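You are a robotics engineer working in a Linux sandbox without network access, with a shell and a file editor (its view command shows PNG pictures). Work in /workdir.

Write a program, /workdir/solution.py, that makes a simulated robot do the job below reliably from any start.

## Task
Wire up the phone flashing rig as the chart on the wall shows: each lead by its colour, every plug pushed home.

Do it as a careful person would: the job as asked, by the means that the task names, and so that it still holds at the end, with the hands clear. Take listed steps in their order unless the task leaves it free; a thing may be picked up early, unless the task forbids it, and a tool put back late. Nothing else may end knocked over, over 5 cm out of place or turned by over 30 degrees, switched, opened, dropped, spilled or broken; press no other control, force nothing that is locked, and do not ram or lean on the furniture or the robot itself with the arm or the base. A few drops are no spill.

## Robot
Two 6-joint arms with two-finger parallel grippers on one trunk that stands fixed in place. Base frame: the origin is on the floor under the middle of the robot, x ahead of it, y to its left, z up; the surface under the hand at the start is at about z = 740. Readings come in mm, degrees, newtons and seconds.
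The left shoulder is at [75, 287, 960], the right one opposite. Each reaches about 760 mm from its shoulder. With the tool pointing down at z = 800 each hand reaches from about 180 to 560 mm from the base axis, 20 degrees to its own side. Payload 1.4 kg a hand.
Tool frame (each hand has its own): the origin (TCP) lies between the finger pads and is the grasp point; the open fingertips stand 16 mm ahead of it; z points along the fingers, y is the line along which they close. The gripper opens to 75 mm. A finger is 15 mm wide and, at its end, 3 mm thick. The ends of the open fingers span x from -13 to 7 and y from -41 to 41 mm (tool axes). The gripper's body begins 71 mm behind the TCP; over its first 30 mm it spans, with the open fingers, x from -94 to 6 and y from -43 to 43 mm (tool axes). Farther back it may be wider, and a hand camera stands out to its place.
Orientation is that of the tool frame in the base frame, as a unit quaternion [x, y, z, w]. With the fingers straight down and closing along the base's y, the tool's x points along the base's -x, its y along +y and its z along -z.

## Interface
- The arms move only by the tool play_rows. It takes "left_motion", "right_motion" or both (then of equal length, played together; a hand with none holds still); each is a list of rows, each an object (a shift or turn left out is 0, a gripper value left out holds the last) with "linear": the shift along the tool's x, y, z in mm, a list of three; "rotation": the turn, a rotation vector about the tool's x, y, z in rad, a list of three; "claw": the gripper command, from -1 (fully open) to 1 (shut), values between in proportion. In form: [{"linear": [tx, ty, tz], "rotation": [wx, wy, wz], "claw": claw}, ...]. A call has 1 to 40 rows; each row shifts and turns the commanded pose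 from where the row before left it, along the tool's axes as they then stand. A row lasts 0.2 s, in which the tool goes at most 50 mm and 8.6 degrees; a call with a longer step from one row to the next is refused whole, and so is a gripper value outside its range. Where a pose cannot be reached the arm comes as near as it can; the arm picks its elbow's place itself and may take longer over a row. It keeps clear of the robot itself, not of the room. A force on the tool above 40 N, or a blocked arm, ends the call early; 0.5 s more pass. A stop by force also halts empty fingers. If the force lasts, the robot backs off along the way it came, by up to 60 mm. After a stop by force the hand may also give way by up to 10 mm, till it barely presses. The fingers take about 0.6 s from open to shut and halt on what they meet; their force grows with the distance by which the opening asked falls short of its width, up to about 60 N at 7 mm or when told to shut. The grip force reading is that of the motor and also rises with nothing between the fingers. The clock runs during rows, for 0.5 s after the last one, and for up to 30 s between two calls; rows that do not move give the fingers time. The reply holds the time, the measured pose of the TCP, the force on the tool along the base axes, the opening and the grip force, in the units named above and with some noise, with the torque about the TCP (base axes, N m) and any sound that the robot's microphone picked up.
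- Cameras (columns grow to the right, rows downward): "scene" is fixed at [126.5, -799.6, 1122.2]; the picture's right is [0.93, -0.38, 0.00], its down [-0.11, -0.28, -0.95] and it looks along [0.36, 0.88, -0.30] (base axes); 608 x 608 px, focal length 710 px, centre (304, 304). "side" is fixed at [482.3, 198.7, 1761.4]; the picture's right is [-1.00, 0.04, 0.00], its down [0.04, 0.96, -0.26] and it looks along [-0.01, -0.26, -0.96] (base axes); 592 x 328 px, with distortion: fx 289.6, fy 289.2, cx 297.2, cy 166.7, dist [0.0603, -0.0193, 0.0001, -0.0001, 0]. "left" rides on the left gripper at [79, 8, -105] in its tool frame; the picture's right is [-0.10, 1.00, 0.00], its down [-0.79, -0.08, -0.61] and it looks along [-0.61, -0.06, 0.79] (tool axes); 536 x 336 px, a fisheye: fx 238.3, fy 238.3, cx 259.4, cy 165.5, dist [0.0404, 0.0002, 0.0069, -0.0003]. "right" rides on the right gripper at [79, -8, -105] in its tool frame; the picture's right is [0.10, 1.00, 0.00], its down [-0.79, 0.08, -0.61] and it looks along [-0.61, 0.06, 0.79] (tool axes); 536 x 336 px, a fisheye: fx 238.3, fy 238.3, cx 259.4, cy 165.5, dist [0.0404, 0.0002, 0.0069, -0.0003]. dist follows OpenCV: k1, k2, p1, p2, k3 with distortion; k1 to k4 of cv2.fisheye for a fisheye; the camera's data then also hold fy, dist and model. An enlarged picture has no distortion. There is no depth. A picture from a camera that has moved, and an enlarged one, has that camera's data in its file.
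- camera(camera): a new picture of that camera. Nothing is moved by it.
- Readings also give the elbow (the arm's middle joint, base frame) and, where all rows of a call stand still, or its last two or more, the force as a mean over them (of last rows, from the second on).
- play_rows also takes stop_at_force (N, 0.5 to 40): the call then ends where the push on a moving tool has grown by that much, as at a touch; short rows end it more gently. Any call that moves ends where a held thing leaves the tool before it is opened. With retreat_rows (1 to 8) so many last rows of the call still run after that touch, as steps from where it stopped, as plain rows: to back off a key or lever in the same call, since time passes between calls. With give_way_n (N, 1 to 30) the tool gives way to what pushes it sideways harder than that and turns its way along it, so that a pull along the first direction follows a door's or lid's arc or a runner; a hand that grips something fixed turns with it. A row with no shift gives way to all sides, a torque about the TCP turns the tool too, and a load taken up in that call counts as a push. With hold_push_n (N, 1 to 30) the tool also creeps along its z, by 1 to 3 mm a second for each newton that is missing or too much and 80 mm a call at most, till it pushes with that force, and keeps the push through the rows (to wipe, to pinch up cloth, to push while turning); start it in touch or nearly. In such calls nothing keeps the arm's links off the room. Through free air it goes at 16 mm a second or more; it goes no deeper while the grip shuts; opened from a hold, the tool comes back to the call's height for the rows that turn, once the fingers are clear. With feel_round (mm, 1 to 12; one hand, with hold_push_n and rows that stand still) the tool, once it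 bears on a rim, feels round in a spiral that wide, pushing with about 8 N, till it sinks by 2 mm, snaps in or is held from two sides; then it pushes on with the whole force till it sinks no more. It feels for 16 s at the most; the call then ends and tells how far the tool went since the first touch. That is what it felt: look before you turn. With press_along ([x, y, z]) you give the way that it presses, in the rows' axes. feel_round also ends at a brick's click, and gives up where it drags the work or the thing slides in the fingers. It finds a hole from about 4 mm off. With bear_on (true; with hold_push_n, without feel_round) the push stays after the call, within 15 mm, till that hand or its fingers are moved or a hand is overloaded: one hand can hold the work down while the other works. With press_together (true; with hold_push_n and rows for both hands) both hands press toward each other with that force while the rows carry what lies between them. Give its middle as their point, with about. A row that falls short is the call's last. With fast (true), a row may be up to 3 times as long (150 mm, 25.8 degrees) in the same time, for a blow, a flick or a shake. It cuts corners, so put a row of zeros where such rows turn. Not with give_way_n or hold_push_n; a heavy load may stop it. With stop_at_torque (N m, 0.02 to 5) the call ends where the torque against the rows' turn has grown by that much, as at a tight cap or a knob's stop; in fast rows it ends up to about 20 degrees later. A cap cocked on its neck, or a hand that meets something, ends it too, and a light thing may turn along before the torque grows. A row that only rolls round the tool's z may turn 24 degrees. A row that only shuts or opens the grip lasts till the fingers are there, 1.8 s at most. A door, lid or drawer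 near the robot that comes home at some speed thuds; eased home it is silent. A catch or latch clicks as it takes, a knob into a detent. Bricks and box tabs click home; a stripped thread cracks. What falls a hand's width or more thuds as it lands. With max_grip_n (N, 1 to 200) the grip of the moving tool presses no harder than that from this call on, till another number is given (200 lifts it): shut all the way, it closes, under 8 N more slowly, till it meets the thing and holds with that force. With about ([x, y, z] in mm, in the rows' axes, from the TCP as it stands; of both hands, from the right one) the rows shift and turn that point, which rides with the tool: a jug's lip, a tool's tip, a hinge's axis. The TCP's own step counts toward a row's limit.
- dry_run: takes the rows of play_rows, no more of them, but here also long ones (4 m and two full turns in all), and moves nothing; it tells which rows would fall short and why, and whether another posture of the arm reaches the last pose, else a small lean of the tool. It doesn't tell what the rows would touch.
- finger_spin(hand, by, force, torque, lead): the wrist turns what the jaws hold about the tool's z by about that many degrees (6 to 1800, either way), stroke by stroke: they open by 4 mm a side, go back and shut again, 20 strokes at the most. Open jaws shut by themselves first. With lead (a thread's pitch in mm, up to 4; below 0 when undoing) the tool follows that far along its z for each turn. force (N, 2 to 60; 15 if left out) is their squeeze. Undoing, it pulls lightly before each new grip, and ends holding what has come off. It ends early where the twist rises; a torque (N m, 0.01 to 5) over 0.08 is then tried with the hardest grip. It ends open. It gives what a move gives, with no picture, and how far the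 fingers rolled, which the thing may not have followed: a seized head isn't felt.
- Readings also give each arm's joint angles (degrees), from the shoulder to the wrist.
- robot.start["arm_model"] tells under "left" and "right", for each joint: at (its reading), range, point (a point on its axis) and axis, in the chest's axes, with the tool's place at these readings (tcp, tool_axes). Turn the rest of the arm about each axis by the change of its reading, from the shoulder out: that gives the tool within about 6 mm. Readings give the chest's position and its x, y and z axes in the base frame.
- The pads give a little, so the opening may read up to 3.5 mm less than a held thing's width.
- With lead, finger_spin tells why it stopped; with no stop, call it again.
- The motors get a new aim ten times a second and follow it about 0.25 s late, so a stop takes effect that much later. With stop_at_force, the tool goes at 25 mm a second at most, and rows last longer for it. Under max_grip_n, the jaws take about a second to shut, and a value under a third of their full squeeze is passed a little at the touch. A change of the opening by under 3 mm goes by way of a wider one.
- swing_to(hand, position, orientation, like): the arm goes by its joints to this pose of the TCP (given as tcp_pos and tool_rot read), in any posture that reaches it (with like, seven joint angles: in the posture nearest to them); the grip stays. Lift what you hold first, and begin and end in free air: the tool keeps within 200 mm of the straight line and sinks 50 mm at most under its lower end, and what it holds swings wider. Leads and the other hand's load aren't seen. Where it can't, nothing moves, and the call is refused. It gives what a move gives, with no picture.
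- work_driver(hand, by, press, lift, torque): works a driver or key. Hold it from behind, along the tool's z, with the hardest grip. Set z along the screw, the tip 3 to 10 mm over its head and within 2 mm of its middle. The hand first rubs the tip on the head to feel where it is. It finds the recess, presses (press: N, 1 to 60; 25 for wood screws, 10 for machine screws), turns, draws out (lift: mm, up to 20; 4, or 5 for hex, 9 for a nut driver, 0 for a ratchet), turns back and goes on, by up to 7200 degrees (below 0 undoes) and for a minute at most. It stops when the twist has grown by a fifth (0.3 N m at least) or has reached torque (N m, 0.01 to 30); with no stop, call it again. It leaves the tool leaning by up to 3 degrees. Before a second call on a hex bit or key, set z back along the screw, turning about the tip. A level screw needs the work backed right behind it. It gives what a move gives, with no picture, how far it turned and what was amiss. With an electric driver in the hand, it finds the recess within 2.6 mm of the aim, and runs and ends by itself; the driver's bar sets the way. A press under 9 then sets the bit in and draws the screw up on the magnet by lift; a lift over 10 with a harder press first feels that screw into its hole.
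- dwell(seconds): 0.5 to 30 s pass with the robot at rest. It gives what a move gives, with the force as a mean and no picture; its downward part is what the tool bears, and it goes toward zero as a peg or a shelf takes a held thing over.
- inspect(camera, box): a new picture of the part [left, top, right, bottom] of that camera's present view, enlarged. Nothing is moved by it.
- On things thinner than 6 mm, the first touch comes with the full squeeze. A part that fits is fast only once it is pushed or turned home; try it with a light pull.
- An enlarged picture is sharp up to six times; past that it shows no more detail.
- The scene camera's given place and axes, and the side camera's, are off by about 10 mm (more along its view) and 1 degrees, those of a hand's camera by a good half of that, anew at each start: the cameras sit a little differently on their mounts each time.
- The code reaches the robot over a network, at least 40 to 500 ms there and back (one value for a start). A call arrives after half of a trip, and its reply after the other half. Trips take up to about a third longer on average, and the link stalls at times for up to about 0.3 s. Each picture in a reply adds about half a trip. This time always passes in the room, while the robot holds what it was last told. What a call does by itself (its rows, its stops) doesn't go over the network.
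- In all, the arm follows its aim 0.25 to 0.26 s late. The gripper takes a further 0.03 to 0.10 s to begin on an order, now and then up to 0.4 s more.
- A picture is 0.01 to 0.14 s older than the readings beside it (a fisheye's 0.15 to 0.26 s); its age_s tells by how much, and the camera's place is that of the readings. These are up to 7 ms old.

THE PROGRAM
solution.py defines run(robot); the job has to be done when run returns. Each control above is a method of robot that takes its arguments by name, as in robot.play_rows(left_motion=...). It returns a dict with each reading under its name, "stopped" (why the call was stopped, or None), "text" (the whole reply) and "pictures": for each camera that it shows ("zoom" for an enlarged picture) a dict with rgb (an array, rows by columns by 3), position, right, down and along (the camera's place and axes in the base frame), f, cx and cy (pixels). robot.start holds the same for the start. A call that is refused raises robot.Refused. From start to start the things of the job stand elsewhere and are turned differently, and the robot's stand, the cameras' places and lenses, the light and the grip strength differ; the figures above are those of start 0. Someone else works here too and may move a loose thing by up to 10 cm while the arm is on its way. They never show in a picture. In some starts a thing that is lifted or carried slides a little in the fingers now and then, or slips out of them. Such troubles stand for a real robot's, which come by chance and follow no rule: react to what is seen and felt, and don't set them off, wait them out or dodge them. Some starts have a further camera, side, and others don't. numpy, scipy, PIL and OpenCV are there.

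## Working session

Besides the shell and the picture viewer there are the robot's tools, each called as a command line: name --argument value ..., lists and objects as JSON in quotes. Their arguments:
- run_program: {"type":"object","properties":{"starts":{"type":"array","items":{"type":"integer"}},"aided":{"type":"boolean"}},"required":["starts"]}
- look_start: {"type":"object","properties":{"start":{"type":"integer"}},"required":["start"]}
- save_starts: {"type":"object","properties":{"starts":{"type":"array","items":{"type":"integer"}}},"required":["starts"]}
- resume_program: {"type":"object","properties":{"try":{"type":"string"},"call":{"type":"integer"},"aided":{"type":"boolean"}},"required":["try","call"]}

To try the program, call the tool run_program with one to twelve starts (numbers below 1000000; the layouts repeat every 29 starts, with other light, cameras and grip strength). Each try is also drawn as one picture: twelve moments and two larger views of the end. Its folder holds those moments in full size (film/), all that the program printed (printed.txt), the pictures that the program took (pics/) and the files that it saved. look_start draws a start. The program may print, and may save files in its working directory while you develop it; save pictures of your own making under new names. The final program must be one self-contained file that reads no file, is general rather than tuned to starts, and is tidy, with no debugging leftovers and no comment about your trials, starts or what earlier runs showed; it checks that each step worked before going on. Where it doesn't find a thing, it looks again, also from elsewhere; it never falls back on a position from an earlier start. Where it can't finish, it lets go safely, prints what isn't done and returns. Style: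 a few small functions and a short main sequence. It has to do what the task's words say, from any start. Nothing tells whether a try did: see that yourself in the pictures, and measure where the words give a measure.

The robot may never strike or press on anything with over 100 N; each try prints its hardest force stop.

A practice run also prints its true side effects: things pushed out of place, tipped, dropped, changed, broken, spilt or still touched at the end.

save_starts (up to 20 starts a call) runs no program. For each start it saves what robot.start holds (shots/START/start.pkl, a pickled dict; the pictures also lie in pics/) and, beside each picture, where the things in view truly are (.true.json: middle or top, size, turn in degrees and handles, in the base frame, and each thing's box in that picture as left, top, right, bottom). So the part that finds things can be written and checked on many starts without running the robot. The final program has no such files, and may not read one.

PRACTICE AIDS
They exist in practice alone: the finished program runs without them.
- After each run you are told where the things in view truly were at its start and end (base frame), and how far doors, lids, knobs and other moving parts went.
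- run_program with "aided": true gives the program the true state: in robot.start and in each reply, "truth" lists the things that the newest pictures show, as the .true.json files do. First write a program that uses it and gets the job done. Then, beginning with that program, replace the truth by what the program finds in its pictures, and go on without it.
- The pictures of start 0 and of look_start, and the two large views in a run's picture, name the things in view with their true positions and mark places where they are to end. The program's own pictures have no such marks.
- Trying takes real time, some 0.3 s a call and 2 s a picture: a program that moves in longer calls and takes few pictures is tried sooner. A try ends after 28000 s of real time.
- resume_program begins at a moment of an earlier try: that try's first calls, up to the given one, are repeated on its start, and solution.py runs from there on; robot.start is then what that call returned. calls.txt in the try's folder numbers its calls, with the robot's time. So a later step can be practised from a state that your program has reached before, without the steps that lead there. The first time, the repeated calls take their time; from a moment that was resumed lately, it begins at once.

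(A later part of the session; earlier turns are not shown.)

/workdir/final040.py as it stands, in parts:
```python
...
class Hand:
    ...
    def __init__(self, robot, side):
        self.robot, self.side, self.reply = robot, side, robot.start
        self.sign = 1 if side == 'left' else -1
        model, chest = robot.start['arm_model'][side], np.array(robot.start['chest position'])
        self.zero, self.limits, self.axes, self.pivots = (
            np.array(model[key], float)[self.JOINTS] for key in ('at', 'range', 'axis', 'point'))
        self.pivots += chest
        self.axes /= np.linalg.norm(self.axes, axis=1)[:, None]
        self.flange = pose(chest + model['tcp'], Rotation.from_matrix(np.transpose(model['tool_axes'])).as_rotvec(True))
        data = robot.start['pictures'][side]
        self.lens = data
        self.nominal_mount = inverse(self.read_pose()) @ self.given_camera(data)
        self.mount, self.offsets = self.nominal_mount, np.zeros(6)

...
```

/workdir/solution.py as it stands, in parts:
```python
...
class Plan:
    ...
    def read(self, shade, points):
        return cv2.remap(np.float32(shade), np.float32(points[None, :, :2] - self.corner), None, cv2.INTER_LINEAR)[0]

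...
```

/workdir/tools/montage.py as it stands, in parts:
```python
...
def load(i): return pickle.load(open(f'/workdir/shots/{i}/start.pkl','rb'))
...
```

View /workdir/runs/040_start287/film.png

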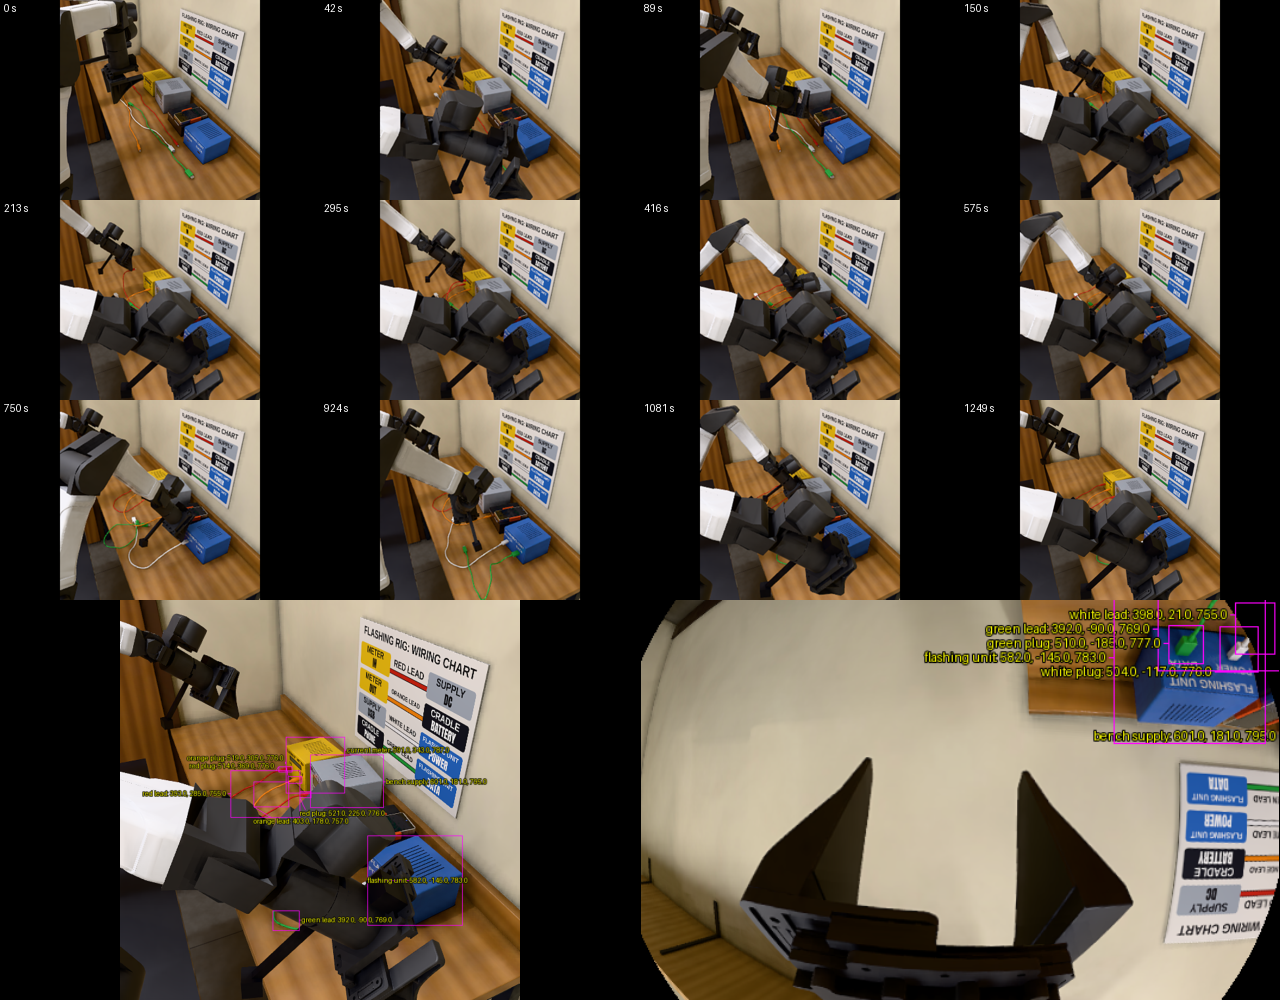

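View /workdir/runs/040_start272/film.png

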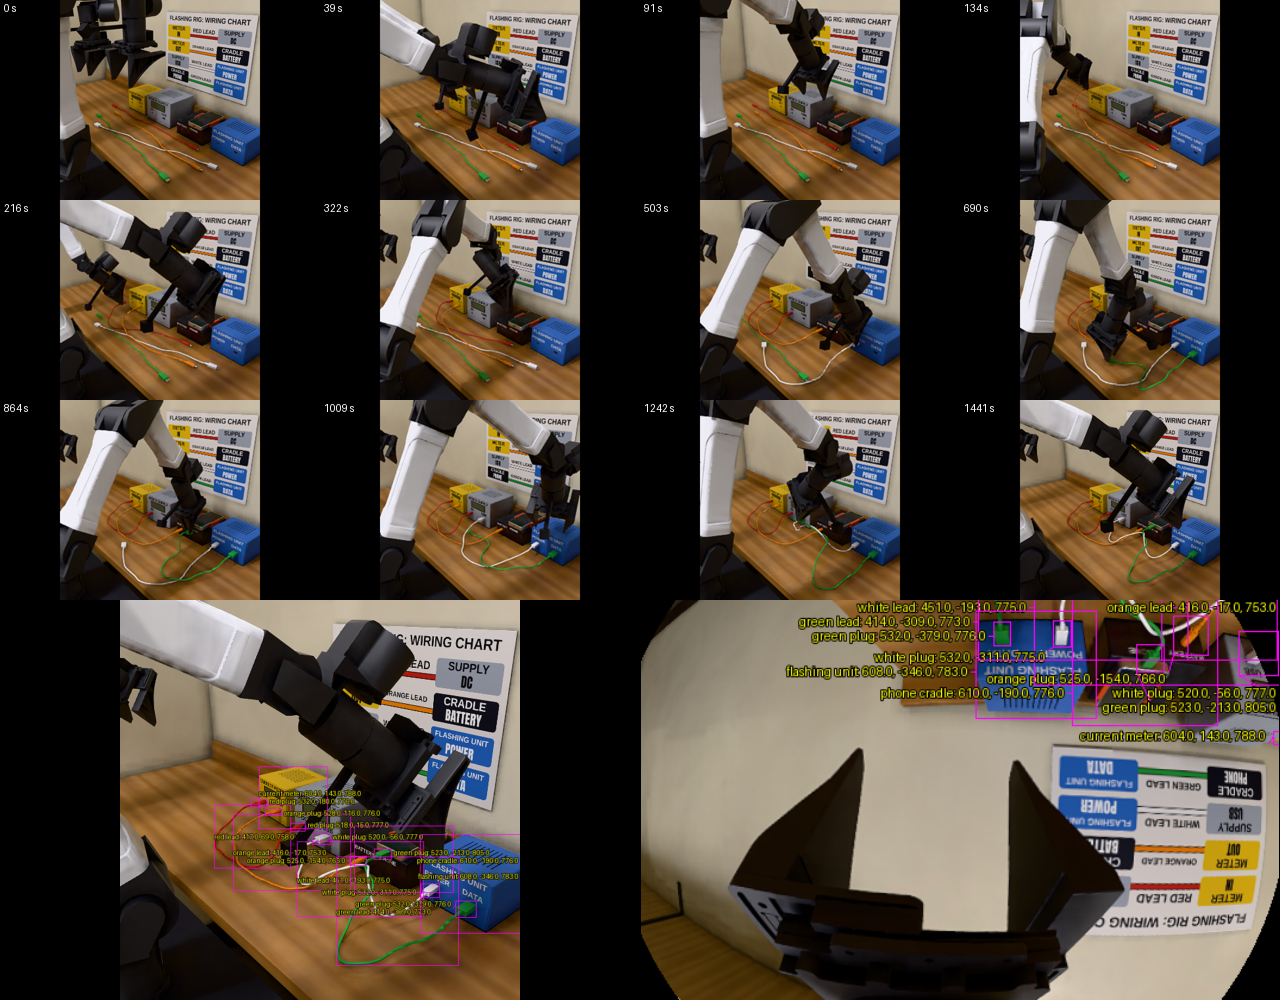

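View /workdir/runs/040_start277/film.png

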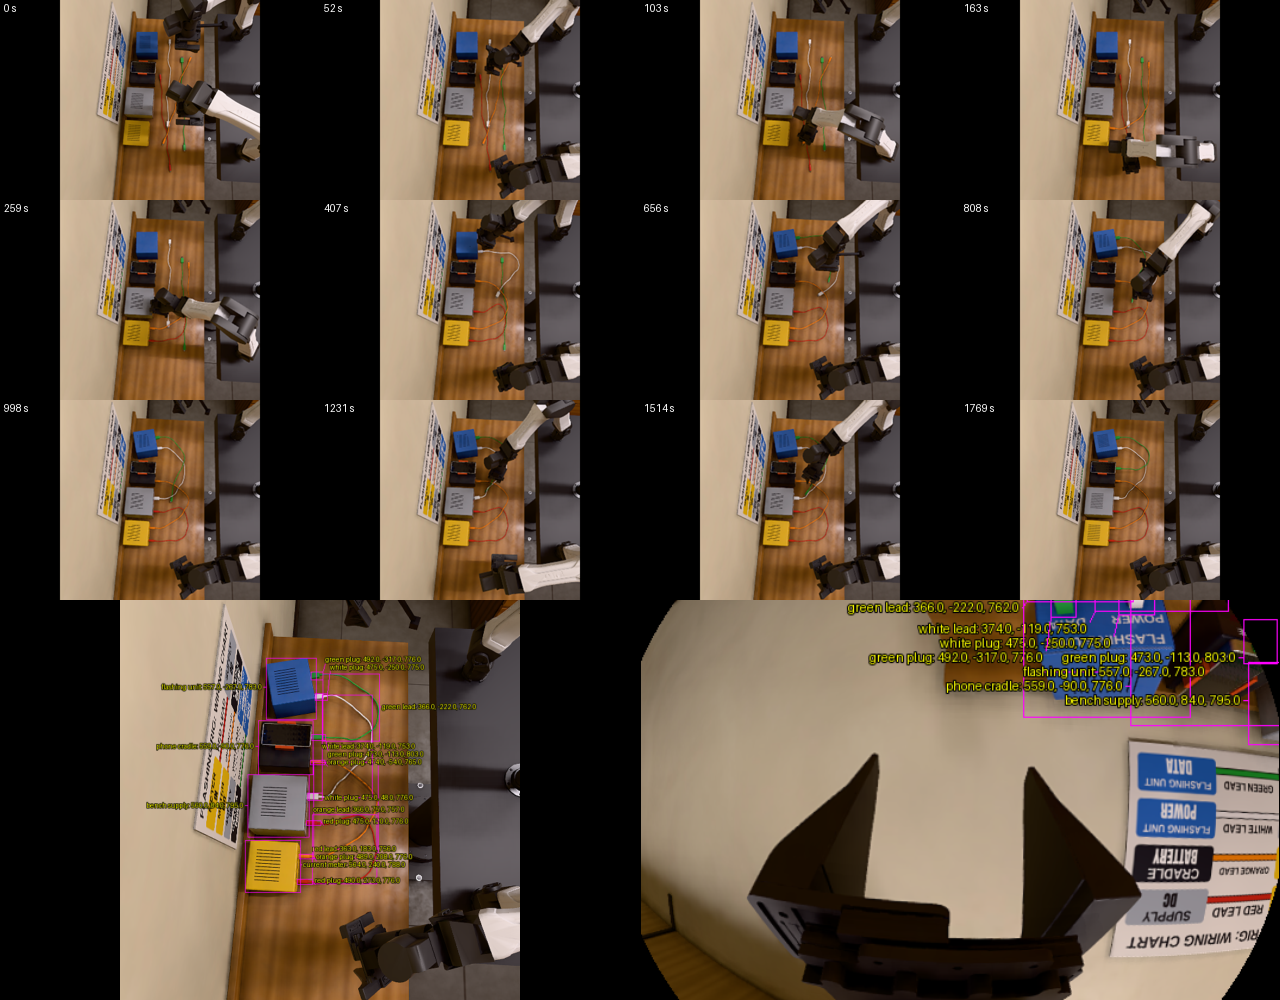

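```bash
cd /workdir && sed -n 690,760p solution.py; sed -n 1130,1343p solution.py
```

```text
        places = [guess @ rear @ pose((0, y, z), (0, pitch, 0)) @ inverse(rear) for y, z, pitch in tries]
        scores = np.array([fitness(place) for place in places]) - 0.006 * np.minimum(np.abs(tries[:, 2]), 15)
        best = tries[scores.argmax()]
    return places[scores.argmax()], scores.max()


# ---------------------------------------------------------------- planning
# The wall chart, in the order of work: a lead that is plugged in at both ends hangs over the table as a loop,
# so the plugs that would lie under a loop come before it. A socket's gap is what shows between it and a plug that is home.
Socket = namedtuple('Socket', 'label colour kind box y z gap')
CHART = (Socket('meter OUT', 'orange', BARREL, 'meter', -33, 35.5, 0.6),
         Socket('meter IN', 'red', BARREL, 'meter', 33, 35.5, 0.4),
         Socket('supply DC', 'red', BARREL, 'supply', 37, 35.5, 0.4),
         Socket('cradle BATTERY', 'orange', BARREL, 'cradle', 36.7, 25.5, 0.7),
         Socket('flasher POWER', 'white', USB_C, 'flasher', 35, 35.5, 1.2),
         Socket('flasher DATA', 'green', USB_A, 'flasher', -35, 35.5, 1.2),
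         Socket('cradle PHONE', 'green', USB_C, 'cradle', -23.8, 63.3, 1.9),
         Socket('supply USB', 'white', USB_A, 'supply', -37, 35.5, 1.5))
HOISTS = {'flasher POWER': (-130, -90, 275), 'flasher DATA': (-70, -90, 330)}  # from the socket
Solid = namedtuple('Solid', 'place corners')
STAND = Solid(upright(0, 0, 0), block(-200, 165, 400, 0, 125))
Grasp = namedtuple('Grasp', 'tilt skew lean flipped')


def gripper(gap):
    """Points on the outside of the gripper, its wrist and its camera, in the tool's frame."""
    sections = ((16, -7, 3), (5, -18, 5), (-6, -29, 7), (-28, -51, 16), (-55, -94, 27), (-71, -94, 27))
    fingers = [(x, side * (gap / 2 + thick), z)
               for z, far, thick in sections for x in np.linspace(6, far, 4) for side in (-1, 1)]
    return np.array(fingers + list(product((6, -44, -94), (-45, 0, 45), (-72, -101, -180)))
                    + list(product((72, 102), (-22, 0, 22), (-103, -135))))


def clearance(points, solids):
    """How far these points stay from the nearest solid."""
    gaps = []
    for place, corners in solids:
        local = apply(inverse(place), points)
        gaps.append(np.maximum(corners.min(0) - local, local - corners.max(0)).max(1).min())
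    return min(gaps)


def hold(kind, grasp):
    """The tool's pose in the frame of a plug that lies on the table: its lower fingertip just reaches the table."""
    tilt, skew, lean, flipped = grasp
    back = 14 + 6 * tilt / 45 * (-1 if flipped else 1)
    rise = (kind.width / 2 + 3) * abs(np.sin(np.radians(lean))) - kind.height / 2
    return aimed((-back, 0, rise), skew + 180 * flipped, tilt, lean) @ pose((-min(6, tilt / 2), 0, -16))


def opening(kind, grasp):
    return kind.width + 9 + 0.4 * abs(grasp.skew)


GRASPS = sorted((Grasp(*values) for values in product((45, 38, 25, 10, -10), (0, 10, -10, 20, -20), (0, 12, -12), (0, 1))
                 if not (values[3] and values[0] > 10)),
                key=lambda grasp: 3 * (45 - grasp.tilt) + abs(grasp.skew) + abs(grasp.lean) ** 2 / 6 + 30 * grasp.flipped)
PLUGGING_GRASPS = [grasp for grasp in GRASPS if grasp.tilt >= 38]
MOVING_GRASPS = sorted(GRASPS, key=PLUGGING_GRASPS.__contains__)
TOWING_GRASPS = [grasp for grasp in GRASPS if grasp.tilt < 38 and not grasp.lean]


def partner(socket):
    """The socket for the other end of the same lead."""
    return next(other for other in CHART if other.colour == socket.colour and other != socket)


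class Rig:
    """What is known of the bench."""

    def __init__(self, hands, boxes):
def push(rig, hand, socket, **options):
    """Let the held plug creep along its socket till it bears, and let up; tells whether it sank, and whether it snapped in."""
    place = rig.place(socket)
    stop = hand.play([{}] * 8, hold_push_n=12, press_along=(place[:3, 0] @ hand.pose()[:3, :3]).tolist(), **options)
    snapped = hand.heard('snap')
    hand.let_up(place[:3, 3])
    return 'sank' in str(stop), snapped


def press(rig, hand, socket):
    """Press the held plug along its socket, harder and harder, and let up; tells whether it snapped in."""
    place, start = rig.place(socket), hand.pose()
    for force in (10, 16, 20, 24):
        hand.exert(force * place[:3, 0], place[:3, 3])
        snapped = hand.heard('snap')
        if snapped or distance(start, hand.pose()) > 10:
            break
    hand.let_up(place[:3, 3])
    return snapped


def line_up(rig, hand, socket, held, rise, aside):
    """Bring the held plug's tip up to its socket, by sight, as the joints have play that the readings do not show.
    The aim is a little high, because a tip that meets the panel slides down it."""
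    sighted = False
    for stage, gaps in enumerate([(18, 12, 10), (8, 6, 5), (3.5, 2)] + [(1.5,)] * 5):
        sighted |= resight(rig, hand, socket.box, (3, 1) if stage else (8, 3, 1))
        _, y, z = apply(inverse(rig.place(socket)) @ hand.pose() @ held, (socket.kind.tip, 0, 0))
        if stage > 2 and abs(y - aside) < 0.6 and abs(z - rise) < 1.1:
            break
        for gap in gaps:
            hand.move(before(rig, socket, held, gap, rise, aside), tries=1)
    if not sighted:
        raise Trouble('the socket cannot be seen')


def sunk(rig, hand, socket, held):
    """How far the held plug's tip shows to be behind the panel, and how far off the socket's axis."""
    if not (resight(rig, hand, socket.box, (8, 3, 1)) or refind(rig, hand, socket.box, rig.boxes[socket.box])):
        return 0, 0
    x, y, z = apply(inverse(rig.place(socket)) @ hand.pose() @ held, (-17, 0, 0))
    return x + 17 + socket.kind.tip, np.hypot(y, z)


def draw_back(rig, hand, socket, held, depth):
    """Draw the held plug back from the panel; tells whether it came free. If the box comes along, both are put back."""
    start = hand.pose()
    hand.play(hand.rows_to(shifted(start, -18 * rig.place(socket)[:3, 0]), 6) + [{}])
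    left, off = sunk(rig, hand, socket, held)
    free = not hand.heard('snap') and (left < depth - 3 or off > 10)
    if not free:
        hand.play(hand.rows_to(start, 6) + [{}])
        hand.let_up(rig.place(socket)[:3, 3])
    return free


def release(rig, hand, socket):
    hand.grip(socket.kind.width + 12)
    hand.move(shifted(hand.pose(), rig.place(socket)[:3, :3] @ (-15, 0, 50)), step=15, tries=1)


def insert(rig, hand, socket, held):
    """Line the held plug up with its socket, feel it in and push it home; tells whether it was heard to snap in."""
    track_box(rig, hand, socket.box)
    hand.travel(before(rig, socket, held, 40, 16), 6)
    for rise, aside in ((2.5, 0), (3.5, 0), (3, 0.8), (3, -0.8)):
        held = check_hold(rig, hand, socket, held)
        line_up(rig, hand, socket, held, rise, aside)
        sank, snapped = push(rig, hand, socket, feel_round=3)
        depth, off = (np.inf, 0) if snapped else sunk(rig, hand, socket, held)
        if (sank or depth > 1.5) and off < 4.5:
            snapped = snapped or press(rig, hand, socket)
            snapped |= push(rig, hand, socket)[1]
        elif draw_back(rig, hand, socket, held, depth):
            held = held @ pose((-np.clip(depth - 1.5, 0, 5), 0, 0))
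            continue
        release(rig, hand, socket)
        return snapped
    raise Trouble('the plug would not go in')


def connect(rig, socket, failures):
    """Fetch the socket's plug and plug it in; if that fails, lay it back on the table."""
    plug, plan, hand, grasp, hemmed = reach_plug(rig, socket, failures)
    tool = hold(socket.kind, grasp)
    rig.call(hand).grip(opening(socket.kind, grasp))
    source = sight_plug(rig, hand, socket, plug, tool) @ tool
    if hemmed:
        part_leads(hand, source, socket.kind.height + 3)
    pinch(hand, source, 0)
    source = hand.pose()
    if not holds(hand, socket.kind):
        on_edge = holds(hand, edgewise(socket.kind))
        let_go(hand)
        if on_edge:
            lay_flat(rig, socket, plug, plan, failures)
        raise Trouble('the fingers did not shut on the plug as they should')
    try:
        carry(rig, hand, socket, squared(inverse(tool)))
        rig.filled[socket] = insert(rig, hand, socket, squared(inverse(tool)))
    except Trouble:
        if hand.reading('finger_gap') > 1:
            hand.travel(raised(source, 60))
            set_down(hand, source)
        raise
    if not rig.filled[socket]:
        secure(rig, socket)


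def socket_pictures(rig, hand, socket):
    """Close pictures of a socket from up to three sides, in its own frame."""
    for yaw in (25, -25, 0):
        views = [rig.place(socket) @ aimed((-35 - back, 0, 75 + back), yaw, 35) for back in range(0, 50, 8)]
        hand.travel(max(views, key=lambda view: min(18, clearance(apply(view, gripper(75)), rig.solids()))), 6)
        if hand.reading('finger_gap') < 70:
            hand.grip(75)
        track_box(rig, hand, socket.box)
        if resight(rig, hand, socket.box, (2, 1)):
            picture = hand.zoom(around(rig.place(socket), 24))
            yield Picture(picture.data, inverse(rig.place(socket)) @ picture.pose)


def fit_seated(pictures, socket):
    return fit_plug(pictures, socket.colour, socket.kind, pose(), (12, 6, 6, 40, 20, 20), (8, 4, 2, 1, 1), 0.8)


def seen_seated(rig, hand, socket):
    """The pose of the plug in the socket's frame, from two views that show it, or None if no view does."""
    showing, bare = [], []
    for picture in socket_pictures(rig, hand, socket):
        (showing if fit_seated([picture], socket)[1] > 0.58 else bare).append(picture)
        if len(showing) == 2:
            break
    if not showing + bare:
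        raise Trouble('the socket cannot be seen')
    return fit_seated(showing, socket)[0] if showing else None


def reseat(rig, hand, socket, plug, stiff):
    """Grip a plug that stands at this pose in the socket's frame, and push it home."""
    hand.grip(socket.kind.width + 14)
    for height, within in ((40, 6), (20, 2), (8, 3), (0, 1.5)):
        hand.move(rig.place(socket) @ pose(plug[:3, 3] + (0, 0, height)) @ hold(socket.kind, GRASPS[0]), within, tries=3)
        if height > 10:
            resight(rig, hand, socket.box, (8, 3, 1))
    hand.grip(0)
    if holds(hand, socket.kind):
        if stiff:
            press(rig, hand, socket)
        push(rig, hand, socket)
    release(rig, hand, socket)


def secure(rig, socket):
    """Look whether the socket's plug is there and home, and push it again if it stands out."""
    hand = rig.call(rig.pluggers(socket)[0])
    for pushes in range(4):
        plug = seen_seated(rig, hand, socket)
        if plug is None:
            del rig.filled[socket]
            return
        proud = -plug[0, 3] - socket.gap
        rig.filled[socket] = proud < 0.7 and np.hypot(*plug[1:3, 3]) < 2.5
        if rig.filled[socket] or pushes == 3:
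            return
        reseat(rig, hand, socket, plug, pushes > 0 and proud > 1.2)


# ---------------------------------------------------------------- the job

def free_hands(hands):
    """Open both hands and take them clear of the work."""
    for hand in hands:
        for step in (lambda: hand.grip(min(75, hand.reading('finger_gap') + 14)), lambda: rest(hand)):
            try:
                step()
            except Trouble as trouble:
                print(trouble)


def attempt(rig, step, socket, *more):
    """Do a step at a socket; if it goes wrong, let go and tell so."""
    try:
        step(rig, socket, *more)
        return True
    except Trouble as trouble:
        print(f'{socket.label}: {trouble}')
        free_hands(rig.hands)
        return False


def wire(rig):
    """Fill the sockets, look them all over, and do again what is amiss."""
    failures = dict.fromkeys(CHART, 0)
    for _ in range(3):
        for socket, _ in product(CHART, range(3)):
            if socket not in rig.filled and not attempt(rig, connect, socket, failures[socket]):
                failures[socket] += 1
        for socket in sorted(rig.filled, key=lambda socket: rig.place(socket)[1, 3]):
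            attempt(rig, secure, socket)
        if all(map(rig.filled.get, CHART)):
            return


def run(robot):
    hands, rig = (Hand(robot, 'left'), Hand(robot, 'right')), None
    try:
        rig = Rig(hands, survey(hands))
        wire(rig)
    except (Trouble, robot.Refused) as trouble:
        print(f'Stopped: {trouble}')
    free_hands(hands)
    missing = [f'{socket.colour} lead to {socket.label}' for socket in CHART if rig is None or not rig.filled.get(socket)]
    print(f'Not done: {", ".join(missing)}.' if missing else 'All four leads are plugged in as the chart shows.')
```

```bash
cd /workdir && for s in 272 287 271 274; do echo == $s; ls runs/040_start$s/pics | wc -l; ls runs/040_start$s/pics | grep zoom | grep png | sort -n | tail -20 | tr '\n' ' '; echo; tail -3 runs/040_start$s/calls.txt | cut -c1-200; done; ls tools
```

```text
== 272
646
1134_zoom.png 1137_zoom.png 1150_zoom.png 1151_zoom.png 1152_zoom.png 1157_zoom.png 1158_zoom.png 1159_zoom.png 1164_zoom.png 1165_zoom.png 1166_zoom.png 1170_zoom.png 1171_zoom.png 1172_zoom.png 1176_zoom.png 1177_zoom.png 1178_zoom.png 1182_zoom.png 1183_zoom.png 1184_zoom.png 
1126 1438.4 s play_rows
1127 1439.6 s play_rows
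1128 1440.6 s play_rows
== 287
486
806_zoom.png 807_zoom.png 808_zoom.png 812_zoom.png 813_zoom.png 814_zoom.png 818_zoom.png 819_zoom.png 820_zoom.png 825_zoom.png 826_zoom.png 827_zoom.png 830_zoom.png 832_zoom.png 844_zoom.png 845_zoom.png 846_zoom.png 850_zoom.png 851_zoom.png 852_zoom.png 
797 1245.7 s play_rows
798 1247.2 s play_rows
799 1248.4 s play_rows
== 271
432
723_zoom.png 725_zoom.png 739_zoom.png 740_zoom.png 741_zoom.png 745_zoom.png 746_zoom.png 747_zoom.png 750_zoom.png 751_zoom.png 752_zoom.png 755_zoom.png 756_zoom.png 757_zoom.png 761_zoom.png 762_zoom.png 763_zoom.png 767_zoom.png 768_zoom.png 769_zoom.png 
718 910.8 s play_rows
719 912.0 s play_rows
720 913.0 s play_rows
== 274
510
953_zoom.png 954_zoom.png 958_zoom.png 959_zoom.png 960_zoom.png 964_zoom.png 965_zoom.png 966_zoom.png 970_zoom.png 971_zoom.png 972_zoom.png 976_zoom.png 977_zoom.png 978_zoom.png 982_zoom.png 983_zoom.png 984_zoom.png 989_zoom.png 990_zoom.png 991_zoom.png 
933 1319.5 s play_rows
934 1320.8 s play_rows
935 1322.0 s play_rows
aim.py
build.py
dev.py
ed.py
ends.py
faces0.pkl
faces1.pkl
feel.py
feeltime.py
final.py
held.py
kin.py
lastpic.py
lib.py
mkatlas.py
mktemp.py
mktemp2.py
montage.py
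names.py
orange.py
pairs.py
pairs2.py
pick.py
plans.py
probe.py
pushes.py
relays.py
replan.py
reseat.py
seats.py
sec.py
sheet.py
show.py
story.py
story2.py
tags.py
thread.py
tile.py
truth.py
where.py
```

```bash
cd /workdir && cat > tools/closeups.py <<'E'
import sys,glob,os,cv2,numpy as np
for s in sys.argv[1:]:
    d=f'runs/040_start{s}/pics'
    n=sorted(int(os.path.basename(f).split('_')[0]) for f in glob.glob(d+'/*_zoom.png'))
    last=[k for k in n if k+1 not in n and k-1 in n and k-2 in n][-16:]
    ims=[]
    for k in last:
        im=cv2.imread(glob.glob(f'{d}/*{k}_zoom.png')[0] if k>999 else f'{d}/{k:03d}_zoom.png'); im=cv2.resize(im,(300,300))[::-1,::-1].copy()
        cv2.putText(im,f'{s}:{k}',(4,16),0,0.5,(0,255,255),1); ims.append(im)
    while len(ims)%4: ims.append(np.zeros((300,300,3),np.uint8))
    cv2.imwrite(f'view/close{s}.png',np.vstack([np.hstack(ims[i:i+4]) for i in range(0,len(ims),4)]))
E
python3 tools/closeups.py 263 264 265 266 269 271 272 274 276 277 286 287; ls view/close*
```

```text
view/close263.png
view/close264.png
view/close265.png
view/close266.png
view/close269.png
view/close271.png
view/close272.png
view/close274.png
view/close276.png
view/close277.png
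view/close286.png
view/close287.png
```

View /workdir/view/close272.png

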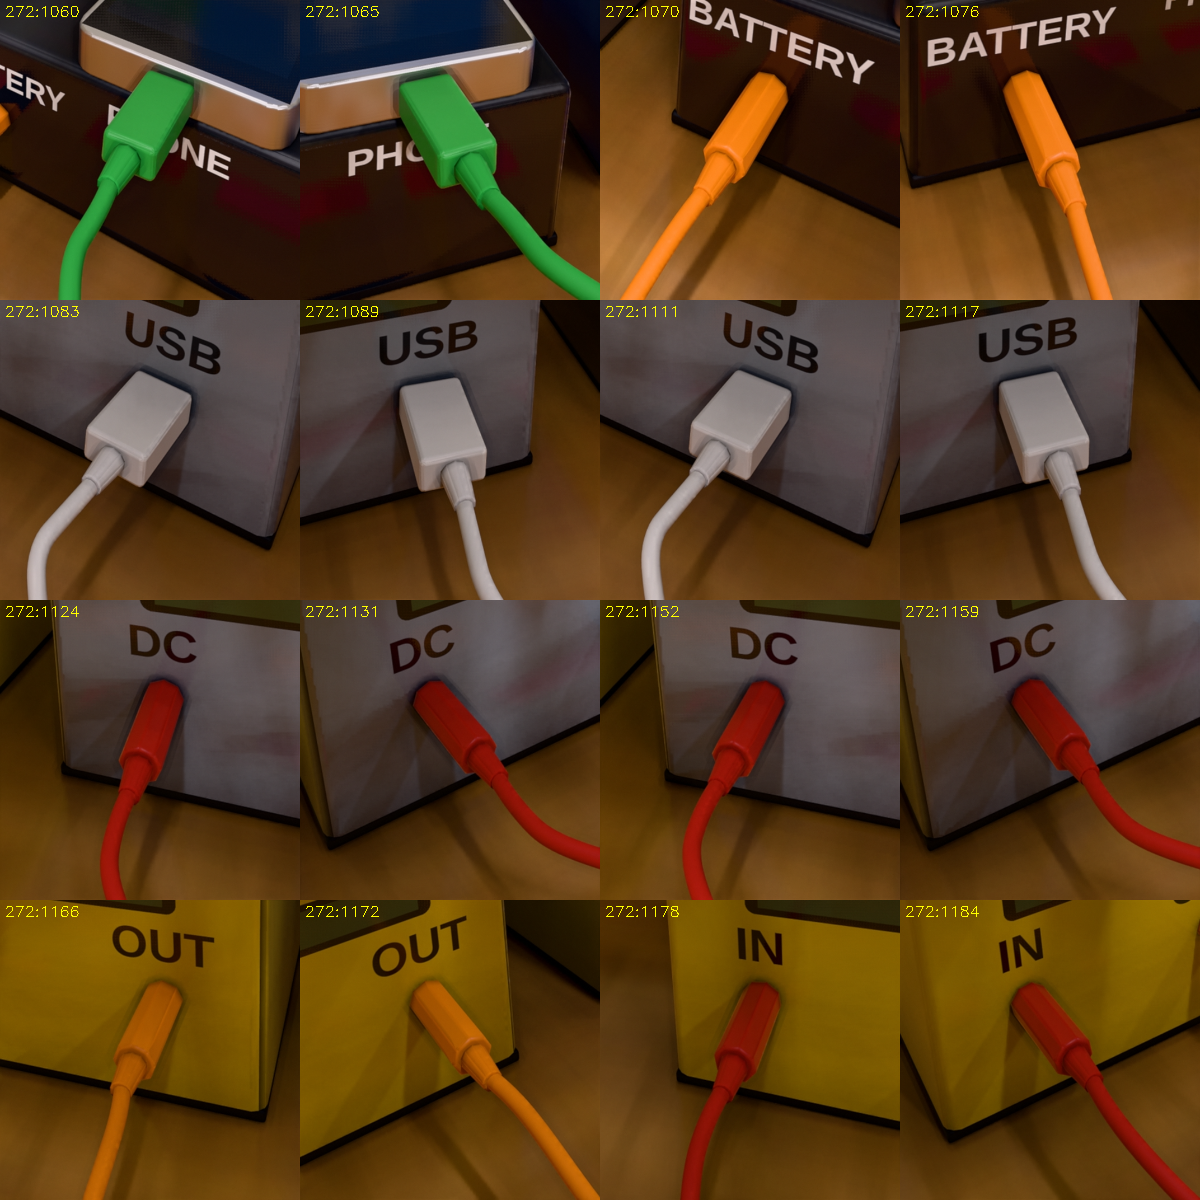

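View /workdir/view/close287.png

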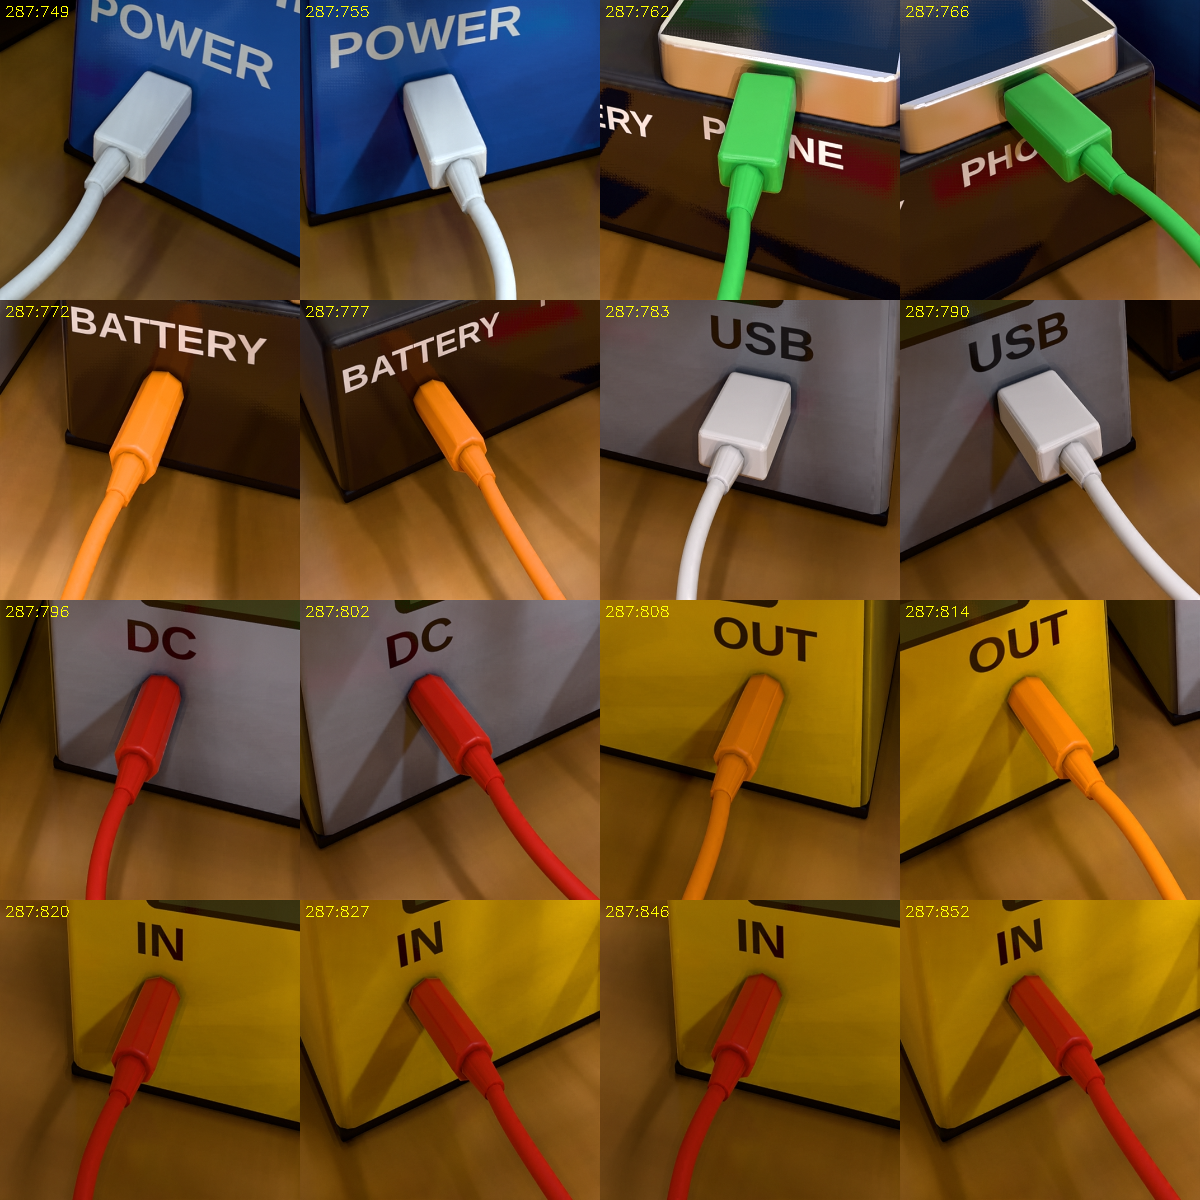

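```bash
cd /workdir && cat runs/040_start287/pics/852_zoom.json | head -c 600; echo; cat > tools/closeups2.py <<'E'
import sys,glob,os,cv2,json,numpy as np
rows=[]
for s in sys.argv[2:]:
    d=f'runs/040_start{s}/pics'
    n=sorted(int(os.path.basename(f).split('_')[0]) for f in glob.glob(d+'/*_zoom.png'))
    last=[k for k in n if k+1 not in n and k-1 in n and k-2 in n][::-1]
    got=[];prev=None
    for k in last:
        j=json.load(open(f'{d}/{k:03d}_zoom.json')); p=np.array(j['position']); a=np.array(j['along'])
        y=(p+a*(780-p[2])/a[2])[1]
        if prev is None or y<prev-38:
            got.append(k); prev=y
        if len(got)==8: break
    ims=[]
    for k in got:
        im=cv2.imread(f'{d}/{k:03d}_zoom.png')[::-1,::-1]; h,w=im.shape[:2]
        im=cv2.resize(im[:int(h*.72),int(w*.14):int(w*.86)],(200,200),interpolation=cv2.INTER_AREA)
        cv2.putText(im,f'{s}:{k}',(4,194),0,0.45,(0,255,255),1); ims.append(im)
    while len(ims)<8: ims.append(np.zeros((200,200,3),np.uint8))
    rows.append(np.hstack(ims))
cv2.imwrite(sys.argv[1],np.vstack(rows))
E
python3 tools/closeups2.py view/all040a.png 263 264 265 266 269 271; python3 tools/closeups2.py view/all040b.png 272 274 276 277 286 287
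```

```text
{"position": [365.0, 412.5, 907.5], "right": [0.388, 0.9194, 0.0651], "down": [0.2533, -0.1743, 0.9516], "along": [0.8861, -0.3527, -0.3005], "f": 1286.9, "cx": 189.2, "cy": 898.0, "age_s": 0.198}
```

View /workdir/view/all040a.png

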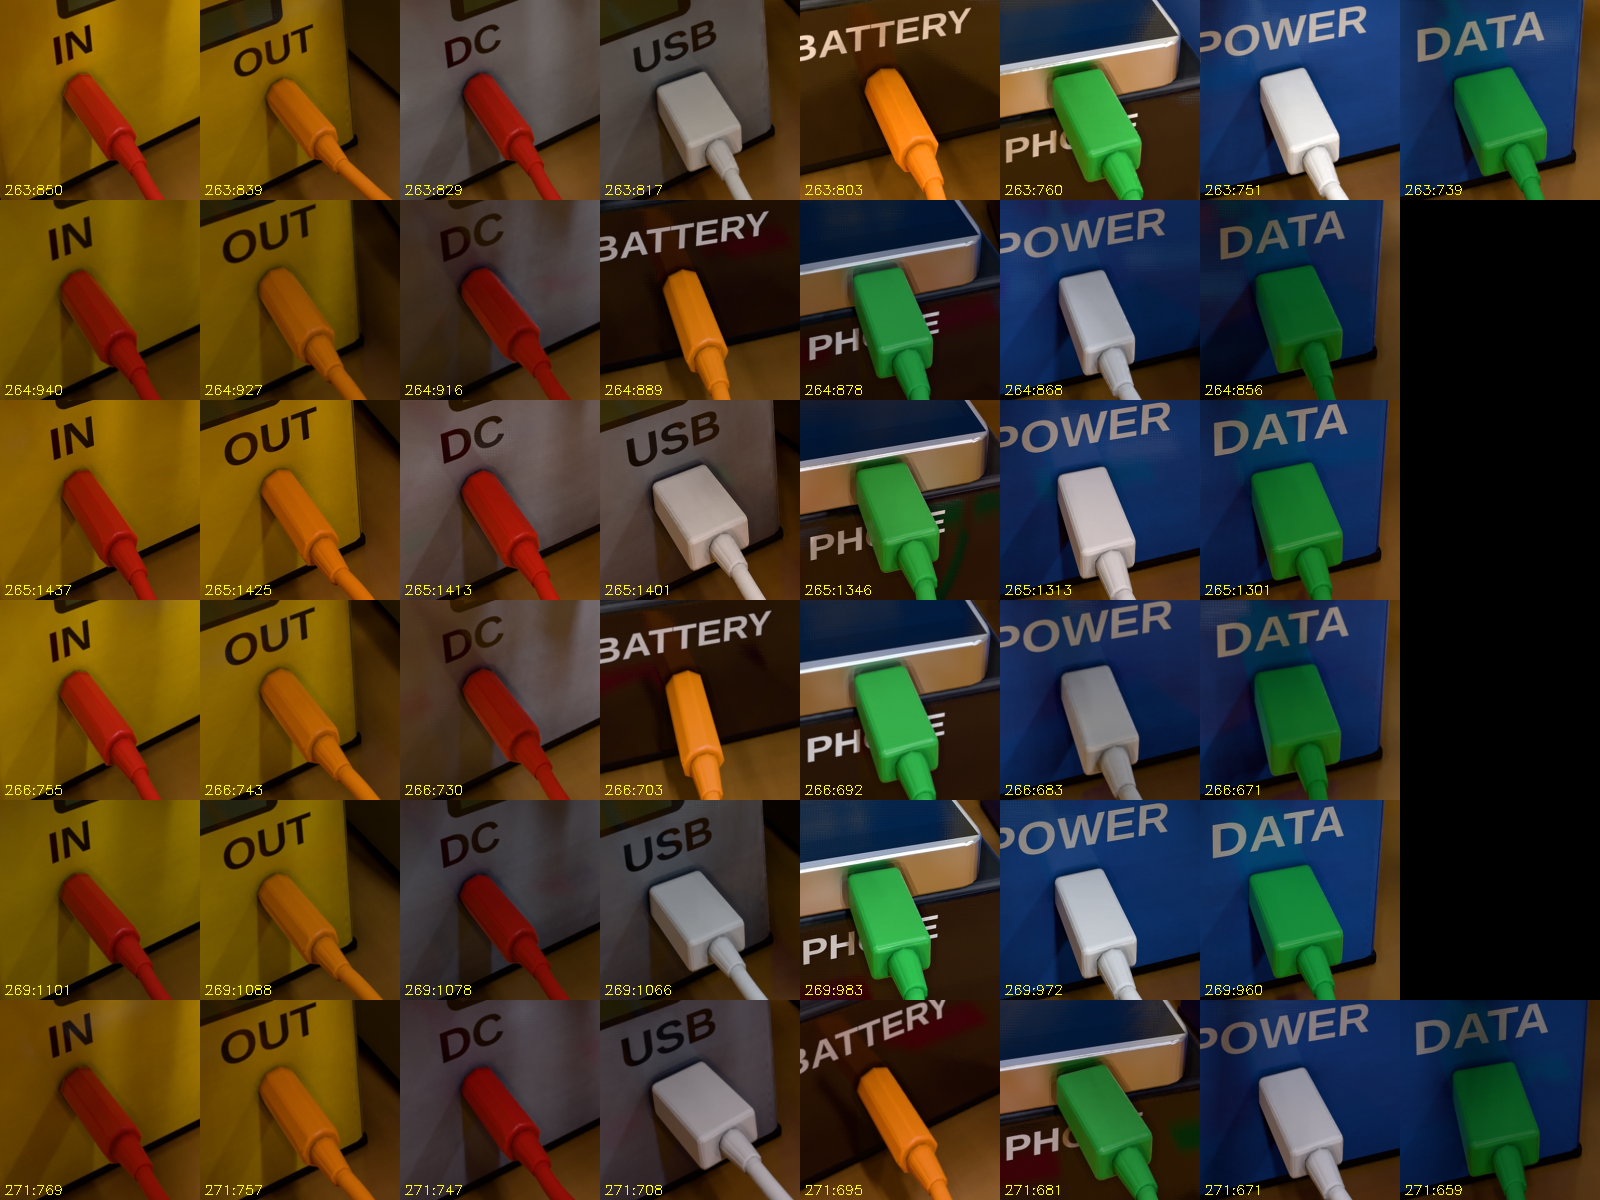

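View /workdir/view/all040b.png

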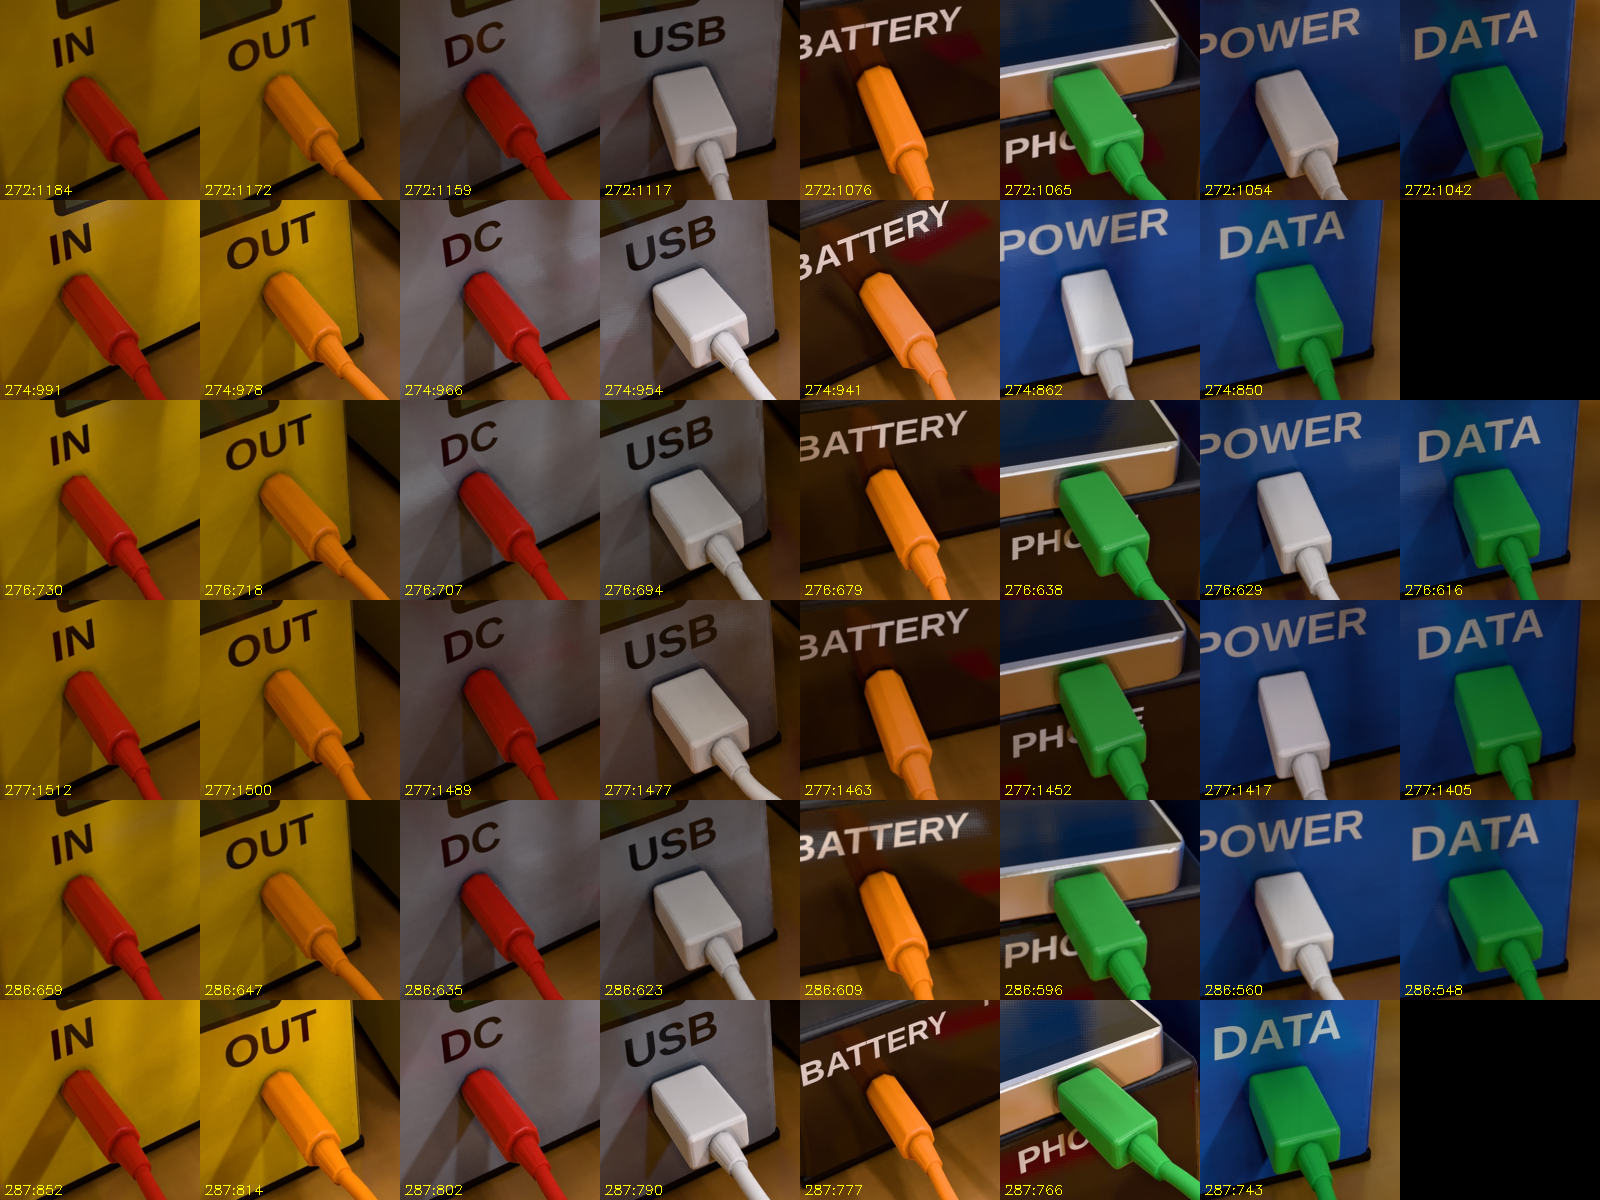

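```bash
cd /workdir && for s in 263 264 265 266 269 271 272 274 276 277 286 287; do cmp solution.py runs/040_start$s/solution.py; done; python3 -c "import ast;ast.parse(open('solution.py').read());print('parses')"; grep -n -E "open\(|truth|imwrite|pickle|np\.load|np\.save|start [0-9]|TODO|debug" solution.py; grep -n "print(" solution.py
```

```text
parses
312:def seen_print(picture, place, grid, scale):
316:def known_print(name, scale):
326:    template = known_print(name, 1)[top:rows.max() // 2 + 1, left:columns.max() // 2 + 1]
332:        scores = cv2.matchTemplate(seen_print(picture, place, grid, 1) + grain, template, cv2.TM_CCOEFF_NORMED)
349:    seen, pairs = seen_print(picture, place, panel_grid(4, reach, reach), 4), []
364:    template, place = known_print(name, 4), guess
1307:                print(trouble)
1316:        print(f'{socket.label}: {trouble}')
1340:        print(f'Stopped: {trouble}')
1343:    print(f'Not done: {", ".join(missing)}.' if missing else 'All four leads are plugged in as the chart shows.')
```

```bash
cd /workdir && cat > tools/closeups3.py <<'E'
import glob,os,cv2,numpy as np
rows=[]
for s,lo,hi in ((264,889,916),(265,1346,1401),(266,703,730),(269,983,1066),(274,862,941)):
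    d=f'runs/040_start{s}/pics'
    n=sorted(int(os.path.basename(f).split('_')[0]) for f in glob.glob(d+'/*_zoom.png'))
    got=[k for k in n if k+1 not in n and k-1 in n and k-2 in n and lo<k<hi][-7:]
    ims=[]
    for k in got:
        im=cv2.imread(f'{d}/{k:03d}_zoom.png')[::-1,::-1]; h,w=im.shape[:2]
        im=cv2.resize(im[:int(h*.72),int(w*.14):int(w*.86)],(220,220),interpolation=cv2.INTER_AREA)
        cv2.putText(im,f'{s}:{k}',(4,214),0,0.45,(0,255,255),1); ims.append(im)
    while len(ims)<7: ims.append(np.zeros((220,220,3),np.uint8))
    rows.append(np.hstack(ims))
cv2.imwrite('view/all040c.png',np.vstack(rows))
E
python3 tools/closeups3.py
```

```text
(no output)
```

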